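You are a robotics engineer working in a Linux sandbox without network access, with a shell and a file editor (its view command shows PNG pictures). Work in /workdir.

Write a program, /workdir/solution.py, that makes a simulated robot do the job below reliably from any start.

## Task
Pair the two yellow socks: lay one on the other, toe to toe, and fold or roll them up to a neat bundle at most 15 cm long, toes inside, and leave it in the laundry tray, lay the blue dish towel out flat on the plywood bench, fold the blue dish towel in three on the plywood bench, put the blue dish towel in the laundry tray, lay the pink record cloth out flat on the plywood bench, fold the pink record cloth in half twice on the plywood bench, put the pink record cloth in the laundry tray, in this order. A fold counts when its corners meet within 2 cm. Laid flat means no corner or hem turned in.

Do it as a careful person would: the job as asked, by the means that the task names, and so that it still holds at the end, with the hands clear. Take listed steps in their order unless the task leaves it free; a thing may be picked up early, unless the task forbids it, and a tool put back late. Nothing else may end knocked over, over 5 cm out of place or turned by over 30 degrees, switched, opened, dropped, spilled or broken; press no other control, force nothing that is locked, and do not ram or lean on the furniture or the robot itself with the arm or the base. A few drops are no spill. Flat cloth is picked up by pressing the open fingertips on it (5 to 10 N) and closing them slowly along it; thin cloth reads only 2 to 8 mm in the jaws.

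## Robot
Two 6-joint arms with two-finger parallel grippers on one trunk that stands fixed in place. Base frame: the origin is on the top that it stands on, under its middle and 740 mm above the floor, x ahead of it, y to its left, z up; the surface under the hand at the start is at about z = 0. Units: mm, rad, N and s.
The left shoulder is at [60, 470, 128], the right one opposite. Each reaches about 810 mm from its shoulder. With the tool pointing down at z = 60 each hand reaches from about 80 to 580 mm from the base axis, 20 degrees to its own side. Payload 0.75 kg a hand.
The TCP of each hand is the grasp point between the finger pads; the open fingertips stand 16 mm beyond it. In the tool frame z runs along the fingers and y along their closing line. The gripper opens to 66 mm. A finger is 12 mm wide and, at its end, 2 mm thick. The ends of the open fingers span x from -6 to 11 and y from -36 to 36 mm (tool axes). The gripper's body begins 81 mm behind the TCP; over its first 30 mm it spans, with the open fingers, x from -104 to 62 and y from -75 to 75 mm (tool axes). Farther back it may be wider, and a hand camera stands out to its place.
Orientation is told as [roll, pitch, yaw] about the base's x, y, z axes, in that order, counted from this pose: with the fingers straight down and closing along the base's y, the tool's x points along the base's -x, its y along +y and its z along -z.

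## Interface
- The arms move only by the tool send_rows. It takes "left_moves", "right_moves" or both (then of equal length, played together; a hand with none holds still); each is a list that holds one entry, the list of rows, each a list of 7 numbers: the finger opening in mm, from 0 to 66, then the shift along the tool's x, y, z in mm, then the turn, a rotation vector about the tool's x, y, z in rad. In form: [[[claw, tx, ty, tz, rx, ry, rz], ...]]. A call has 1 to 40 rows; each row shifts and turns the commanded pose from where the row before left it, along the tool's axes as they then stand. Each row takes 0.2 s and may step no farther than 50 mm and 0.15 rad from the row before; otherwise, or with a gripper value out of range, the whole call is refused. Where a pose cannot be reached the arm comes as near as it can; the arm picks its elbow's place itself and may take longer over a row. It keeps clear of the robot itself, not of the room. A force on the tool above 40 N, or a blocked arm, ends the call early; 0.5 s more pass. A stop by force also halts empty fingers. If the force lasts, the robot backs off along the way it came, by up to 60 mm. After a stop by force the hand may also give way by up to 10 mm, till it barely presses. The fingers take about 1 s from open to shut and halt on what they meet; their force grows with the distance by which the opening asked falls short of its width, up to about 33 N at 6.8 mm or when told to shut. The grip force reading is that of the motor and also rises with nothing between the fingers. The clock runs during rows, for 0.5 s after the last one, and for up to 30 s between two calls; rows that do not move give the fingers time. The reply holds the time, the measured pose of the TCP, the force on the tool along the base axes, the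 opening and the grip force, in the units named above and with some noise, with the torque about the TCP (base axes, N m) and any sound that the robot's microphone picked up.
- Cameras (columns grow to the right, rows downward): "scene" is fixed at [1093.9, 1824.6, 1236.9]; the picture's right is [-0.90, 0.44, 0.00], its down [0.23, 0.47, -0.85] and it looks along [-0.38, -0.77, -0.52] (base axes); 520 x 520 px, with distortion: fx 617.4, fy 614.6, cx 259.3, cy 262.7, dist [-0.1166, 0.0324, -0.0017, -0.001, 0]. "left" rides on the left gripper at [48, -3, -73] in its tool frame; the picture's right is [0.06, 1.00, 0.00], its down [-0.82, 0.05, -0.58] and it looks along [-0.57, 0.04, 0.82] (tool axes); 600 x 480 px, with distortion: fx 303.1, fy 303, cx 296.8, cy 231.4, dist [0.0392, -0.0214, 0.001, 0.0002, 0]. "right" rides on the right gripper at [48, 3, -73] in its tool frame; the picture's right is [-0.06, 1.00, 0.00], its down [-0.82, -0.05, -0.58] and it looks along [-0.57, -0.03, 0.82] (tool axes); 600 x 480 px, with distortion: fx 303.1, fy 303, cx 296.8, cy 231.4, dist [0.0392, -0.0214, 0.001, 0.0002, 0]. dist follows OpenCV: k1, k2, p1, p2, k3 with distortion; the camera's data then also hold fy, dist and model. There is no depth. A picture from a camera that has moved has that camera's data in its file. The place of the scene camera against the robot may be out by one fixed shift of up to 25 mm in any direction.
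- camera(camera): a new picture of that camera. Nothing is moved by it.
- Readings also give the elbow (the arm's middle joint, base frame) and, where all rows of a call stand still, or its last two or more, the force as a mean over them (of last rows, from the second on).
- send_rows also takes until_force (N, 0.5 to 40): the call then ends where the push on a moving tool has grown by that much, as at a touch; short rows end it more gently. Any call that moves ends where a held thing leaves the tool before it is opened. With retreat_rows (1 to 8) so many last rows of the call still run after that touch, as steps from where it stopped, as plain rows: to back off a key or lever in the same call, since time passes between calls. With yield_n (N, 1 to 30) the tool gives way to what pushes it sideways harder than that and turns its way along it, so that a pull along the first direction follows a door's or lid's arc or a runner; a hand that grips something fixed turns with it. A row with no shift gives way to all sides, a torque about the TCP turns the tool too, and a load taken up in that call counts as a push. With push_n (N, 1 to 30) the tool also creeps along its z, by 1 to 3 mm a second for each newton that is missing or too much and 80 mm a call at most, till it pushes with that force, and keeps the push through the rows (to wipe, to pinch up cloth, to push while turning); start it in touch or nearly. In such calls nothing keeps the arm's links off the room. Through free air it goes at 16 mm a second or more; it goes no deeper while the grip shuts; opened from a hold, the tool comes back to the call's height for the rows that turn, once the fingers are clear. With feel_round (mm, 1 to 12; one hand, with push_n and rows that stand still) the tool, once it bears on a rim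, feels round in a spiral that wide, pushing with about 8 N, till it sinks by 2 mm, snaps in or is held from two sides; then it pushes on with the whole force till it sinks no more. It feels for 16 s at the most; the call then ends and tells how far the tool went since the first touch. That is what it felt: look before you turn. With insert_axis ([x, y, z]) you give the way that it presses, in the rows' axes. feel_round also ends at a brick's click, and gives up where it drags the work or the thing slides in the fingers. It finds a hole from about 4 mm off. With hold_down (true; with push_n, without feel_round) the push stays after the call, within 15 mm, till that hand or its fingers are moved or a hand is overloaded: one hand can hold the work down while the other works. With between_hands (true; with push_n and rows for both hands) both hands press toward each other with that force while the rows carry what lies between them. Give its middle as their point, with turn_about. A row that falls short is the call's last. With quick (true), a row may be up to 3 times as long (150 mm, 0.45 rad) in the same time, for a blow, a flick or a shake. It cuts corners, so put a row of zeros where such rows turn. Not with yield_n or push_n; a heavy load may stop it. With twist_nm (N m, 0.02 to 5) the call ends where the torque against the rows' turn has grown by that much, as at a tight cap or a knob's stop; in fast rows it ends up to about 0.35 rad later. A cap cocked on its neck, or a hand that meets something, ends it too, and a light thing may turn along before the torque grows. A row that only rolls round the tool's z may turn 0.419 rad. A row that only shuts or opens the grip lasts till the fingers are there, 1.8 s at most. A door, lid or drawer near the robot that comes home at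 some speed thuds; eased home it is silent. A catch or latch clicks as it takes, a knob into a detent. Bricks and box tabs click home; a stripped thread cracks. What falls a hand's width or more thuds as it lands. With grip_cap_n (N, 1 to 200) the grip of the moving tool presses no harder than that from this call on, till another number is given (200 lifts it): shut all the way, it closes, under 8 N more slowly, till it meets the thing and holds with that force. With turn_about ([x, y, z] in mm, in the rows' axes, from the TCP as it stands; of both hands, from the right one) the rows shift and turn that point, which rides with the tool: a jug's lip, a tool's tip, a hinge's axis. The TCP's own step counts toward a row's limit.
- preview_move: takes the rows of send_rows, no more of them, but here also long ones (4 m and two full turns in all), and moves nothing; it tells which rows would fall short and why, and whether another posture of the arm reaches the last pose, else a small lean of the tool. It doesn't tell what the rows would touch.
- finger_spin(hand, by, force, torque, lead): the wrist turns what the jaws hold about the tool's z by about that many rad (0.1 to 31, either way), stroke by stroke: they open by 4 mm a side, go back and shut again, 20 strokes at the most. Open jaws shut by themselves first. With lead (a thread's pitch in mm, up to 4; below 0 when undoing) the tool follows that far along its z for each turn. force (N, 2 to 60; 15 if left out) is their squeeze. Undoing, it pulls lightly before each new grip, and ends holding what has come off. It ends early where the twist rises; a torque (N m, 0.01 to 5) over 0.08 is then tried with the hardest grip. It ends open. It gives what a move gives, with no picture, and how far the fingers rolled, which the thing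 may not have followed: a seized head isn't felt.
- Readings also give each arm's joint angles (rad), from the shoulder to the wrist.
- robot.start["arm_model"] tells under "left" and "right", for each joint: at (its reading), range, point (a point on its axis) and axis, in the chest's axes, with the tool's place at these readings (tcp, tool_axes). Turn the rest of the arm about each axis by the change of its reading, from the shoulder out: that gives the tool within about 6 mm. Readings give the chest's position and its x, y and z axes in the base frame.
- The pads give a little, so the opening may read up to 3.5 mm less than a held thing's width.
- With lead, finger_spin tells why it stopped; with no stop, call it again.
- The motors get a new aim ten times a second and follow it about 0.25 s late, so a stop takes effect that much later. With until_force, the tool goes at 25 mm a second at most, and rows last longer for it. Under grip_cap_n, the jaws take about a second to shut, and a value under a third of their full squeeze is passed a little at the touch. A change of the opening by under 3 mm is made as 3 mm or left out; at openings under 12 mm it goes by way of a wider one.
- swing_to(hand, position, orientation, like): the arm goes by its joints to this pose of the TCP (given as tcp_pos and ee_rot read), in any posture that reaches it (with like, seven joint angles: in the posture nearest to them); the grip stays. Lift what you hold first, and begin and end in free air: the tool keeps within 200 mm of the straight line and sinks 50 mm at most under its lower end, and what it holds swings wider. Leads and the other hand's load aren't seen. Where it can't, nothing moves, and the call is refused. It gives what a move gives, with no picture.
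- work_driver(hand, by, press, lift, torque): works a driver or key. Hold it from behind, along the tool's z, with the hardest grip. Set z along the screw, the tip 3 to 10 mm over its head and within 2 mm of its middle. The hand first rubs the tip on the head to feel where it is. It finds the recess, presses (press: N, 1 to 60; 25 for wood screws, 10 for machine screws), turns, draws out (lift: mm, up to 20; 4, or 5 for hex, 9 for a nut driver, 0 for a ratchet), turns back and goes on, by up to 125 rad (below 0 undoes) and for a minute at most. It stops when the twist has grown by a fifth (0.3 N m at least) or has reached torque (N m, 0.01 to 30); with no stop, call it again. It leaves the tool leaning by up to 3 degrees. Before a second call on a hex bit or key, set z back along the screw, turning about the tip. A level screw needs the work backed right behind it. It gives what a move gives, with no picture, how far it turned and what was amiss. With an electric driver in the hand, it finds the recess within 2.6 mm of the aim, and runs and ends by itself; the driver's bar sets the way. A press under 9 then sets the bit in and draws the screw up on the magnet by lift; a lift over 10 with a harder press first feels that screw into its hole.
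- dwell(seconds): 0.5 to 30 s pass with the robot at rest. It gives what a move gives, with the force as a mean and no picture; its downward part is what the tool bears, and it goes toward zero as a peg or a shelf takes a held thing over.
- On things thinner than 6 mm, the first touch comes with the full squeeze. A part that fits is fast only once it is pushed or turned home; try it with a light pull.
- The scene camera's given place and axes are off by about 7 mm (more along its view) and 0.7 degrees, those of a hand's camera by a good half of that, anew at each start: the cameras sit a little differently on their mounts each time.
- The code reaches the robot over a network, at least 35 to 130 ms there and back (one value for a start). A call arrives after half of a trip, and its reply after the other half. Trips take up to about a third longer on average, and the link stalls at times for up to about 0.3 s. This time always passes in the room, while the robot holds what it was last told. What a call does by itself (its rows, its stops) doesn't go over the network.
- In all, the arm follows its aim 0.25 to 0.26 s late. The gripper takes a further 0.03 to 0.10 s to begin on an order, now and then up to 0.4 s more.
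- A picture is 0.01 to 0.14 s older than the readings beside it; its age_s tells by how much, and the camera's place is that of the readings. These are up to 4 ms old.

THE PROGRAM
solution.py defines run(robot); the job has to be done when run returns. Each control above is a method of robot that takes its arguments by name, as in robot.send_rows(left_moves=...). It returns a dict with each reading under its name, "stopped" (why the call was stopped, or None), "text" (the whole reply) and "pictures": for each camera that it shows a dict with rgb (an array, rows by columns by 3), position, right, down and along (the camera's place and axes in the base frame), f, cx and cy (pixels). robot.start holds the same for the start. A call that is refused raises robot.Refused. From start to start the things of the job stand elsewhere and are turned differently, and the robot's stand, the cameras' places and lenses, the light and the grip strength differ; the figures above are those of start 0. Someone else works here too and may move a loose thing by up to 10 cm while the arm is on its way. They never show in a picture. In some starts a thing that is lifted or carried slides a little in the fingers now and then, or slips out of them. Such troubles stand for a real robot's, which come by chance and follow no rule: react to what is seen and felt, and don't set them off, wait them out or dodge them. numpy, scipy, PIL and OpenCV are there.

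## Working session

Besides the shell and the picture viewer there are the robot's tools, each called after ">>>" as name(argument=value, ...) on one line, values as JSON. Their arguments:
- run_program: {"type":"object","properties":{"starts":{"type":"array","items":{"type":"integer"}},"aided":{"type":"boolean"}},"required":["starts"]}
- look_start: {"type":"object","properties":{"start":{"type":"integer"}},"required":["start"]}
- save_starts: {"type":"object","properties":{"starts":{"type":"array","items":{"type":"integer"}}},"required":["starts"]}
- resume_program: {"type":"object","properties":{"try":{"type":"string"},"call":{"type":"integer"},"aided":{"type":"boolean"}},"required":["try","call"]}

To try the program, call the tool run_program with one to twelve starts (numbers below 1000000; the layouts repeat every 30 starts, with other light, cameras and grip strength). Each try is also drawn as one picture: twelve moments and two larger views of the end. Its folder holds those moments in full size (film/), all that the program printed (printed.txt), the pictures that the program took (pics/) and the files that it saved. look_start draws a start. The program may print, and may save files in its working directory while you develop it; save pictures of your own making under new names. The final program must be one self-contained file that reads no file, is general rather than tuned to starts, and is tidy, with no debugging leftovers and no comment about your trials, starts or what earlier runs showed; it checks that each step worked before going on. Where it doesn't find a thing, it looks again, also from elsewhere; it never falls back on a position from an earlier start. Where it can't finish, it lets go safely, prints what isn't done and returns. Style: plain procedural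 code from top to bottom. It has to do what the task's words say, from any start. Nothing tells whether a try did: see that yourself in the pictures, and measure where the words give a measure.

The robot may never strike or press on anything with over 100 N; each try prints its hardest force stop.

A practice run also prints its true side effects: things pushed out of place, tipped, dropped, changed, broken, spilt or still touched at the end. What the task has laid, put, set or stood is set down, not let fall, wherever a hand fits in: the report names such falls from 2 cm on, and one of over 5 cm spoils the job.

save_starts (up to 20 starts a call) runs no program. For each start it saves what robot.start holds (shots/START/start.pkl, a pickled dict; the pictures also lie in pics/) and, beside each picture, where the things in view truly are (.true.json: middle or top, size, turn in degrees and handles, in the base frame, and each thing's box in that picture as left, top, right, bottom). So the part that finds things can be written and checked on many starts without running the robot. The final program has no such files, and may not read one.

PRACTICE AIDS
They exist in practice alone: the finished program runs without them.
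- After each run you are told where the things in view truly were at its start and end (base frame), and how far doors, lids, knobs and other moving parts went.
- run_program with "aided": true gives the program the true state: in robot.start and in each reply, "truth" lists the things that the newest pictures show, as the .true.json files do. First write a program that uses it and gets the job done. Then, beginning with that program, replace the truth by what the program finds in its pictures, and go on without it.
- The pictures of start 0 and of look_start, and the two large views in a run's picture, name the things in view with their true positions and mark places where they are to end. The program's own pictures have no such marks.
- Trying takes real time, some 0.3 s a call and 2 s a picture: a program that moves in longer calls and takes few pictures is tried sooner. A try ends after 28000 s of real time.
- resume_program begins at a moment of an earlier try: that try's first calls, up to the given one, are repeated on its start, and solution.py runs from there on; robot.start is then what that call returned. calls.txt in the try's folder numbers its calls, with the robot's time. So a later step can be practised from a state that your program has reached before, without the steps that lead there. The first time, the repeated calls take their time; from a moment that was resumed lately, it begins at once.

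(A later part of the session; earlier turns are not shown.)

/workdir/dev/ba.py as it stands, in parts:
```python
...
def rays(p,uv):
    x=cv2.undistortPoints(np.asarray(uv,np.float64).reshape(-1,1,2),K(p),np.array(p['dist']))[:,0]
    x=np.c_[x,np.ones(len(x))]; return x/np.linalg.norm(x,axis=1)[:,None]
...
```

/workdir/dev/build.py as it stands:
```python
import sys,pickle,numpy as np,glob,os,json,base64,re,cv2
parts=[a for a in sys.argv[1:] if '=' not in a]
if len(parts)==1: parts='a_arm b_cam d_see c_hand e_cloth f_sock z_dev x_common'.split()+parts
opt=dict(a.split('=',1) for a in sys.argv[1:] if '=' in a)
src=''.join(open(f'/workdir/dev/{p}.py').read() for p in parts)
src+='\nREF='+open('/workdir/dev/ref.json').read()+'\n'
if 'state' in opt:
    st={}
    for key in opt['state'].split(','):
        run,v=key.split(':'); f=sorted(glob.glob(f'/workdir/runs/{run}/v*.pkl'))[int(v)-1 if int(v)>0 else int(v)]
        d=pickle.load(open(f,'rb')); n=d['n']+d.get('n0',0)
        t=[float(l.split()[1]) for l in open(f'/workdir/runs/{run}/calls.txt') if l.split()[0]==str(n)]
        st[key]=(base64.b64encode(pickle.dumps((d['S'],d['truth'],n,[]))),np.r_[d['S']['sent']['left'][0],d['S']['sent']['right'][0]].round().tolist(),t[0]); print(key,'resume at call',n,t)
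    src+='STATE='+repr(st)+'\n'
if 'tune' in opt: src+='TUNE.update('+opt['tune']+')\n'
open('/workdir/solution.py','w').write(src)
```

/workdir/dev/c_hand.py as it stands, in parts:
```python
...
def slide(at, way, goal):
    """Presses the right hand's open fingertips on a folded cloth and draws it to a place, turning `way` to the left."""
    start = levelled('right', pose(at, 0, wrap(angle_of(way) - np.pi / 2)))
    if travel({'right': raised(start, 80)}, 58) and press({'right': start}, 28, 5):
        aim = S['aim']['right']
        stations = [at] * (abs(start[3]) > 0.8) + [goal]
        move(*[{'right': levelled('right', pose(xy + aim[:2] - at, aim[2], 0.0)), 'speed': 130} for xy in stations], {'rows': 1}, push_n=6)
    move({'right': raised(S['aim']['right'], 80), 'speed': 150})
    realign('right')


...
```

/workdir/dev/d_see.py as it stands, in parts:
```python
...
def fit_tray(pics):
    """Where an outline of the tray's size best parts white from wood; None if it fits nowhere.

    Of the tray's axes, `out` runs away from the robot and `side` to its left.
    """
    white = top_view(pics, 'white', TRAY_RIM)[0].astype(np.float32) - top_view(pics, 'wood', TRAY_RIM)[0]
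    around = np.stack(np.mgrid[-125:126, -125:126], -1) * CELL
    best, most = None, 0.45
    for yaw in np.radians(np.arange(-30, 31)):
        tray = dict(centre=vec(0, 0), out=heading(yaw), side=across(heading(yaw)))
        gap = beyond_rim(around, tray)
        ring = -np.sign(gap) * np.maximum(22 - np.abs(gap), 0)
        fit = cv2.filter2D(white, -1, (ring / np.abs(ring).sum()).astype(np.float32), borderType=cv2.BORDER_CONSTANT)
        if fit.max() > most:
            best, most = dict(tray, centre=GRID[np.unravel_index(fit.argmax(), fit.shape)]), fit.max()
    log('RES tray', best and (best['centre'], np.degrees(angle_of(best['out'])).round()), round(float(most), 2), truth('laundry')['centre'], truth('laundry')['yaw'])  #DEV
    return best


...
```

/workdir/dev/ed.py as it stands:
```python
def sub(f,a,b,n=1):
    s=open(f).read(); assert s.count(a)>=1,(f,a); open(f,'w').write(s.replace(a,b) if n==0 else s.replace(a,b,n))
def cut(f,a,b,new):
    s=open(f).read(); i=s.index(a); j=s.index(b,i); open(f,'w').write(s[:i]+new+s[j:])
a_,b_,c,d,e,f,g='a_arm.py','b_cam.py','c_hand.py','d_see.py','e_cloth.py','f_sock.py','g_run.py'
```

```bash
cd /workdir/dev; python3 - <<'E'
from ed import *
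sub(c,"stations = [at] * (abs(start[3]) > 0.8) + [goal]","stations = [at, goal] if abs(start[3]) > 0.8 else [goal]")
E
python3 build.py x7; for a in edge; do python3 dry.py 0 $a; grep -E "RES|Error|File" /tmp/dry/log.txt | cut -c1-110 | grep -v "pinch\|down" | tail -32; echo; done; grep -h "RES tray" ../runs/037_start*/log.txt | cut -c1-110 | tail -40 | awk '{printf "%s | ", $0} NR%2==0 {print ""}' | sed 's/np.float64//g; s/array//g; s/RES tray//g'
```

```text
RES fold [[464.0, -590.0], [336.0, -590.0], [464.0, -330.0], [336.0, -330.0]] here -551.0 260 view 0 t 51.9 [[
RES gripped [ 0.  0. -0.  0. -0.  0.] 2/20
RES over [-4.  0.] depth 25 view 0 t 61.8 [[416, -369, 1], [390, -295, 1], [405, -178, 1], [388, -298, 36]] op
RES overhang 41 [-0.01  1.  ] view 0 t 68.7 [[416, -369, 1], [390, -295, 1], [405, -178, 1], [388, -298, 36]] 
RES overhang 41 [-0.01  1.  ] view 0 t 76.9 [[416, -369, 1], [390, -295, 1], [405, -178, 1], [388, -298, 36]] 
RES overhang 41 [-0.01  1.  ] view 0 t 85.2 [[416, -369, 1], [390, -295, 1], [405, -178, 1], [388, -298, 36]] 
RES overhang 41 [-0.01  1.  ] view 0 t 93.4 [[416, -369, 1], [390, -295, 1], [405, -178, 1], [388, -298, 36]] 
RES overhang 41 [-0.01  1.  ] view 0 t 101.7 [[416, -369, 1], [390, -295, 1], [405, -178, 1], [388, -298, 36]]
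RES overhang 41 [-0.01  1.  ] view 0 t 109.9 [[416, -369, 1], [390, -295, 1], [405, -178, 1], [388, -298, 36]]
RES fold [[465.0, -591.0], [334.0, -587.0], [461.0, -332.0], [334.0, -332.0]] here -551.0 260 view 0 t 109.9 [
RES gripped [ 0. -0. -0.  0. -0.  0.] 2/20
RES over [-6.  0.] depth 25 view 0 t 120.0 [[416, -369, 1], [390, -295, 1], [405, -178, 1], [388, -298, 36]] o
RES overhang 41 [-0.01  1.  ] view 0 t 126.9 [[416, -369, 1], [390, -295, 1], [405, -178, 1], [388, -298, 36]]
RES overhang 41 [-0.01  1.  ] view 0 t 135.5 [[416, -369, 1], [390, -295, 1], [405, -178, 1], [388, -298, 36]]
RES overhang 41 [-0.01  1.  ] view 0 t 144.2 [[416, -369, 1], [390, -295, 1], [405, -178, 1], [388, -298, 36]]
RES overhang 41 [-0.01  1.  ] view 0 t 153.0 [[416, -369, 1], [390, -295, 1], [405, -178, 1], [388, -298, 36]]
RES overhang 41 [-0.01  1.  ] view 0 t 161.8 [[416, -369, 1], [390, -295, 1], [405, -178, 1], [388, -298, 36]]
RES overhang 41 [-0.01  1.  ] view 0 t 170.5 [[416, -369, 1], [390, -295, 1], [405, -178, 1], [388, -298, 36]]
RES fold [[465.0, -591.0], [334.0, -587.0], [461.0, -332.0], [334.0, -332.0]] here -551.0 260 view 0 t 170.5 [
RES gripped [ 0. -0. -0.  0. -0.  0.] 2/20
RES over [-6.  0.] depth 25 view 0 t 180.8 [[416, -369, 1], [390, -295, 1], [405, -178, 1], [388, -298, 36]] o
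RES wall 2/20 [-0.  0. -0.  0.  0. -0.]
RES overhang -90 [-1.    0.02] view 0 t 207.8 [[416, -369, 1], [390, -295, 1], [405, -178, 1], [388, -298, 36]
RES overhang -91 [-0.01  1.  ] view 0 t 219.6 [[416, -369, 1], [390, -295, 1], [405, -178, 1], [388, -298, 36]
RES overhang -91 [-0.01  1.  ] view 0 t 229.2 [[416, -369, 1], [390, -295, 1], [405, -178, 1], [388, -298, 36]
RES overhang -91 [-0.01  1.  ] view 0 t 239.0 [[416, -369, 1], [390, -295, 1], [405, -178, 1], [388, -298, 36]
RES overhang -91 [-0.01  1.  ] view 0 t 248.8 [[416, -369, 1], [390, -295, 1], [405, -178, 1], [388, -298, 36]
RES overhang -91 [-0.01  1.  ] view 0 t 258.4 [[416, -369, 1], [390, -295, 1], [405, -178, 1], [388, -298, 36]
RES gripped [ 0.  0. -0.  0. -0.  0.] 2/20
RES scooped view 0 t 265.0 [[416, -369, 1], [390, -295, 1], [405, -178, 1], [388, -298, 36]] open 0.28 top 55.
RES wall 2/20 [ 0. -0. -0.  0.  0. -0.]
RES end wall 22:00:48

 (([486., 440.]), (-5.0)) 0.72 [488.0, 440.0, 18.0] 85.0 |  (([486., 442.]), (-5.0)) 0.85 [488.0, 440.0, 18.0] 85.0 | 
 (([486., 442.]), (-5.0)) 0.83 [489.0, 439.0, 18.0] 85.0 |  (([494., 440.]), (0.0)) 0.75 [484.0, 447.0, 18.0] 89.0 | 
 (([494., 440.]), (0.0)) 0.81 [484.0, 447.0, 18.0] 89.0 |  (([496., 436.]), (0.0)) 0.8 [487.0, 443.0, 18.0] 89.0 | 
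 (([402., 448.]), (-2.0)) 0.77 [403.0, 449.0, 18.0] 88.0 |  (([402., 448.]), (-2.0)) 0.83 [403.0, 449.0, 18.0] 88.0 | 
 (([404., 446.]), (-2.0)) 0.83 [404.0, 447.0, 18.0] 88.0 |  (([404., 446.]), (-2.0)) 0.82 [405.0, 447.0, 18.0] 88.0 | 
 (([390., 452.]), (0.0)) 0.81 [386.0, 456.0, 18.0] 91.0 |  (([390., 454.]), (0.0)) 0.9 [386.0, 456.0, 18.0] 91.0 | 
 (([394., 450.]), (0.0)) 0.89 [389.0, 453.0, 18.0] 91.0 |  (([394., 450.]), (0.0)) 0.9 [389.0, 453.0, 18.0] 91.0 | 
 (([396., 448.]), (0.0)) 0.88 [391.0, 451.0, 18.0] 91.0 |  (([440., 438.]), (-3.0)) 0.73 [443.0, 432.0, 18.0] 87.0 | 
 (([440., 440.]), (-3.0)) 0.78 [443.0, 432.0, 18.0] 87.0 |  (([440., 444.]), (-3.0)) 0.75 [444.0, 436.0, 18.0] 86.0 | 
 (([496., 440.]), (5.0)) 0.58 [501.0, 439.0, 18.0] 95.0 |  (([448., 444.]), (6.0)) 0.75 [444.0, 451.0, 18.0] 97.0 | 
 (([448., 444.]), (6.0)) 0.82 [444.0, 451.0, 18.0] 97.0 |  (([450., 444.]), (6.0)) 0.81 [446.0, 450.0, 18.0] 97.0 | 
 (([476., 428.]), (-9.0)) 0.81 [472.0, 428.0, 18.0] 81.0 |  (([478., 430.]), (-10.0)) 0.82 [472.0, 428.0, 18.0] 81.0 | 
 (([478., 436.]), (-10.0)) 0.83 [475.0, 434.0, 18.0] 80.0 |  (([416., 446.]), (-9.0)) 0.71 [415.0, 445.0, 18.0] 80.0 | 
 (([414., 448.]), (-9.0)) 0.79 [415.0, 445.0, 18.0] 80.0 |  (([416., 446.]), (-9.0)) 0.79 [416.0, 443.0, 18.0] 80.0 | 
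 (([474., 408.]), (6.0)) 0.73 [471.0, 409.0, 18.0] 96.0 |  (([468., 446.]), (4.0)) 0.81 [468.0, 443.0, 18.0] 93.0 | 
 (([468., 446.]), (4.0)) 0.83 [468.0, 443.0, 18.0] 93.0 |  (([468., 450.]), (4.0)) 0.77 [469.0, 447.0, 18.0] 93.0 | 
 (([470., 450.]), (3.0)) 0.81 [469.0, 447.0, 18.0] 93.0 |  (([468., 452.]), (3.0)) 0.78 [470.0, 450.0, 18.0] 93.0 | 
 (([490., 412.]), (9.0)) 0.77 [495.0, 410.0, 18.0] 98.0 |  (([490., 412.]), (8.0)) 0.76 [495.0, 410.0, 18.0] 98.0 | 
 (([488., 418.]), (7.0)) 0.67 [494.0, 415.0, 18.0] 97.0 | 
```

```bash
cd /workdir/dev; wc -l *.py | tail -40; cat a_arm.py
```

```text
    15 t17.py
    16 t18.py
    16 t19.py
    18 t2.py
    11 t20.py
    41 t21.py
    12 t22.py
     9 t23.py
    21 t24.py
    18 t25.py
    13 t3.py
    18 t4.py
    33 t5.py
    12 t6.py
    15 t7.py
    16 t8.py
    18 t9.py
    23 tips.py
    24 tl.py
    22 views.py
    29 x1.py
     2 x10.py
    34 x11.py
     6 x12.py
    72 x13.py
    15 x14.py
    26 x15.py
    38 x16.py
     8 x17.py
    39 x2.py
   104 x3.py
   151 x4.py
    19 x5.py
    15 x6.py
    15 x7.py
     8 x8.py
    26 x9.py
    49 x_common.py
    32 z_dev.py
  5028 total
from itertools import permutations, product, takewhile

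import numpy as np
import cv2
from scipy import ndimage
from scipy.spatial.transform import Rotation

# ---------------------------------------------------------------- the arms

HANDS = ('left', 'right')
SIDE = {'left': 1.0, 'right': -1.0}
UPPER_ARM, ELBOW_BEND, FOREARM, HAND = 305.94, 0.1974, 300.0, 199.7
DOWN = np.diag([-1.0, 1.0, -1.0])
TIP = np.array([3.0, 0.0, 16.0])
OPEN = 66.0
TIME_LIMIT = 1700.0

S = {}


class GiveUp(Exception):
    """A step cannot be finished."""


def attempts(count):
    """Counts tries at a step, for as long as there is time."""
    return takewhile(lambda attempt: S['last']['time_s'] < TIME_LIMIT, range(count))


def vec(*values):
    return np.array(values, float)


def norm(v):
    return float(np.linalg.norm(v))


def unit(v):
    return np.asarray(v, float) / (norm(v) + 1e-9)


def heading(angle):
    return vec(np.cos(angle), np.sin(angle))


def angle_of(v):
    return float(np.arctan2(v[1], v[0]))


def across(v):
    return vec(-v[1], v[0])


def cross(a, b):
    return a[..., 0] * b[..., 1] - a[..., 1] * b[..., 0]


def wrap(angle):
    return (angle + np.pi) % (2 * np.pi) - np.pi


def turned(v, angle):
    return rot_z(angle)[:2, :2] @ v


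def rot_z(a):
    c, s = np.cos(a), np.sin(a)
    return np.array([[c, -s, 0], [s, c, 0], [0, 0, 1.0]])


def rot_y(a):
    c, s = np.cos(a), np.sin(a)
    return np.array([[c, 0, s], [0, 1.0, 0], [-s, 0, c]])


def rot_vec(v):
    return cv2.Rodrigues(np.asarray(v, float))[0]


def forward(hand, q):
    """Place and axes of the TCP for six joint angles."""
    turn = rot_z(q[0])
    fore = turn @ rot_y(q[1] + q[2])
    axes = fore @ rot_z(q[3]) @ rot_y(q[4]) @ rot_z(q[5])
    upper = (turn @ rot_y(q[1] + ELBOW_BEND))[:, 2]
    return S['shoulder'][hand] + UPPER_ARM * upper + FOREARM * fore[:, 2] + HAND * axes[:, 2], axes


def inverse(hand, tcp, axes):
    """Joint angles for a TCP pose, or None where the wrist is out of reach."""
    w = tcp - HAND * axes[:, 2] - S['shoulder'][hand]
    d = norm(w)
    if not 100 < d < UPPER_ARM + FOREARM - 2:
        return None
    turn, slope = np.arctan2(w[1], w[0]), np.arctan2(np.hypot(w[0], w[1]), w[2])
    lift = slope - np.arccos((UPPER_ARM ** 2 + d * d - FOREARM ** 2) / (2 * UPPER_ARM * d)) - ELBOW_BEND
    fore = slope + np.arccos((FOREARM ** 2 + d * d - UPPER_ARM ** 2) / (2 * FOREARM * d))
    m = (rot_z(turn) @ rot_y(fore)).T @ axes
    return vec(turn, lift, fore - lift, np.arctan2(m[1, 2], m[0, 2]),
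               np.arccos(np.clip(m[2, 2], -1, 1)), np.arctan2(m[2, 1], -m[2, 0]))


def mirror(hand):
    return vec(-SIDE[hand], 1, 1, -SIDE[hand], 1, -SIDE[hand])


def joint_readings(hand):
    return np.delete(S['last'][hand + '_joint angles'], 2) * mirror(hand)


def read_pose(hand):
    last = S['last']
    return vec(*last[hand + '_tcp_pos']), Rotation.from_euler('xyz', last[hand + '_ee_rot']).as_matrix() @ DOWN


# A pose is [x, y, z, yaw, lean x, lean y]: where the fingertips are, which way the hand's camera
# faces, and how far (rad) the fingers tilt from straight down toward +x and +y.

def pose(xy, z, yaw, lean=(0, 0)):
    return vec(xy[0], xy[1], z, yaw, lean[0], lean[1])


def raised(p, z):
    return pose(p, z, p[3], p[4:])


def shifted(p, by):
    return pose(p[:2] + by, p[2], p[3], p[4:])


def frame_of(p):
    axes = rot_vec([p[5], -p[4], 0]) @ rot_z(p[3]) @ DOWN
    return p[:3] - axes @ TIP, axes


def backed(p, by):
    """A pose drawn back along the fingers."""
    return p - np.r_[by * frame_of(p)[1][:, 2], 0, 0, 0]


def pose_of(hand, tcp, axes):
    z = axes[:, 2]
    lean = unit(z[:2]) * np.arccos(np.clip(-z[2], -1, 1))
    level = rot_vec([lean[1], -lean[0], 0]).T @ axes
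    tip = tcp + axes @ TIP
    out = bearing(hand, tip)
    return pose(tip, tip[2], out + wrap(angle_of(-level[:, 0]) - out), lean)


def bearing(hand, xy):
    """The direction from a hand's shoulder to a place."""
    return angle_of(np.asarray(xy[:2]) - S['shoulder'][hand][:2])


def distance(hand, xy):
    return norm(np.asarray(xy[:2]) - S['shoulder'][hand][:2])


def motor_angles(hand, p):
    """What the motors must read for the fingertips to be truly at a pose; None if they cannot."""
    q = inverse(hand, *frame_of(p))
    if q is None:
        return None
    q = q - S['error'][hand][:6]
    fits = -1.7 < q[1] < 1.2 and 0.55 < q[2] < 3.0 and abs(q[3]) < 1.6 and 0.15 < q[4] < 2.16 and abs(q[5]) < 3.02
    return q if fits else None


def within_reach(hand, p, way, most=1.5):
    """The pose with as little further lean along `way` as brings it in reach, or None."""
    for extra in np.arange(0, most, 0.03):
        trial = p + np.r_[0, 0, 0, 0, way * extra]
        if motor_angles(hand, trial) is not None:
            return trial
    return None


def where(hand):
    """The true pose of the fingertips, from the motors and the calibration."""
    return pose_of(hand, *forward(hand, joint_readings(hand) + S['error'][hand][:6]))


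def motor_frame(hand, p):
    """What the TCP must read for the fingertips to be at a pose, leaning more or turning less if need be; else None."""
    out = bearing(hand, p)
    for way in (1, -1):
        for limit in (2.9, 2.6, 2.3):
            near = within_reach(hand, pose(p, p[2], out + np.clip(p[3] - out, -limit, limit), p[4:]), way * heading(out))
            if near is not None:
                return forward(hand, motor_angles(hand, near))
    return None


def step_between(a, b):
    return np.r_[a[1].T @ (b[0] - a[0]), cv2.Rodrigues(a[1].T @ b[1])[0].ravel()]


def split(a, b, parts):
    """The step from one frame to another, as so many rows."""
    turn = step_between(a, b)[3:] / parts
    frames = [(a[0] + (b[0] - a[0]) * k / parts, a[1] @ rot_vec(turn * k)) for k in range(parts + 1)]
    return [step_between(u, v) for u, v in zip(frames, frames[1:])]


def move(*legs, **options):
    """Plays legs one after the other; returns False if they are out of reach or the robot stopped on the way.

    A leg is a dict: under a hand's name its next pose, 'grip' the openings by hand,
    'speed' in mm/s and 'rows' the least number of rows.
    """
    hands = [h for h in HANDS if any(h in leg or h in leg.get('grip', {}) for leg in legs)]
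    if any(leg.get('speed', 0) > 245 for leg in legs):
        options['quick'] = True
    longest, widest = (148, 0.44) if 'quick' in options else (49, 0.147)
    rows = {h: [] for h in hands}
    aim, sent, grip = dict(S['aim']), dict(S['sent']), dict(S['grip'])
    for leg in legs:
        goal = {h: leg.get(h, aim[h]) for h in hands}
        opening = {h: leg.get('grip', {}).get(h, grip[h]) for h in hands}
        way = max(norm(goal[h][:3] - aim[h][:3]) for h in hands)
        turn = max(norm(goal[h][3:] - aim[h][3:]) for h in hands)
        count = int(max(leg.get('rows', 1), np.ceil(way / (0.2 * leg.get('speed', 230))), np.ceil(1.1 * turn / widest)))
        for share in np.arange(1, count + 1) / count:
            frame = {h: motor_frame(h, aim[h] + share * (goal[h] - aim[h])) if h in leg else sent[h] for h in hands}
            if None in frame.values():
                log('RES unreachable', aim, goal)  #DEV
                return False
            steps = [step_between(sent[h], frame[h]) for h in hands]
            parts = 1 + int(max(max(norm(s[:3]) / longest, norm(s[3:]) / widest) for s in steps))
            for h in hands:
                width = grip[h] + share * (opening[h] - grip[h])
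                rows[h] += [np.round(np.r_[width, s], 6).tolist() for s in split(sent[h], frame[h], parts)]
                sent[h] = frame[h]
        aim.update(goal)
        grip.update(opening)
    for first in range(0, len(rows[hands[0]]), 40):
        S['last'] = S['robot'].send_rows(**{h + '_moves': [rows[h][first:first + 40]] for h in hands}, **options)
        trace_move(hands, sent, len(rows[hands[0]]))  #DEV
        if S['last']['stopped'] or 'out of reach' in S['last']['text']:
            for h in hands:
                take_stock(h, 0 in (S['grip'][h], grip[h]))
                if joint_readings(h)[2] < ELBOW_BEND + 0.05:
                    bend_elbow(h)
            return False
    S['aim'], S['sent'], S['grip'] = aim, sent, grip
    return True


def take_stock(hand, told_to_shut=False):
    """Starts the bookkeeping of commands anew from the readings."""
    S['aim'][hand], S['sent'][hand] = where(hand), read_pose(hand)
    opening = S['last'][hand + '_opening']
    S['grip'][hand] = 0.0 if told_to_shut and opening < 24 else float(np.clip(opening, 0.1, OPEN))


def realign(hand):
    """Sends a hand to its commanded pose anew and by its joints, since the robot shifts that while it keeps up a push."""
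    tcp, axes = S['sent'][hand]
    q = inverse(hand, tcp, axes)
    like = np.insert((joint_readings(hand) if q is None else q) * mirror(hand), 2, 0.0)
    try:
        S['last'] = S['robot'].swing_to(hand=hand, position=tcp.tolist(), like=like.tolist(),
                                        orientation=Rotation.from_matrix(axes @ DOWN).as_euler('xyz').tolist())
        trace_move([hand], S['sent'], 0)  #DEV
    except S['robot'].Refused:
        take_stock(hand, S['grip'][hand] == 0)


def bend_elbow(hand):
    """Frees an arm whose elbow has snapped through at full stretch."""
    p = S['aim'][hand]
    p = raised(shifted(p, -60 * heading(bearing(hand, p))), max(p[2], 100))
    log('RES elbow', hand)  #DEV
    if motor_frame(hand, p):
        S['aim'][hand], S['sent'][hand] = p, motor_frame(hand, p)
        realign(hand)


def begin(robot):
    S.clear()
    S.update(robot=robot, last=robot.start, aim={}, sent={}, grip={}, doubted=False,
             floor=dict.fromkeys(HANDS, 2.0), roll=dict.fromkeys(HANDS, 0.0), error={h: np.zeros(12) for h in HANDS})
    chest = vec(*robot.start['chest position'])
    S['shoulder'] = {h: chest + robot.start['arm_model'][h]['point'][1] for h in HANDS}
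    for hand in HANDS:
        take_stock(hand)
```

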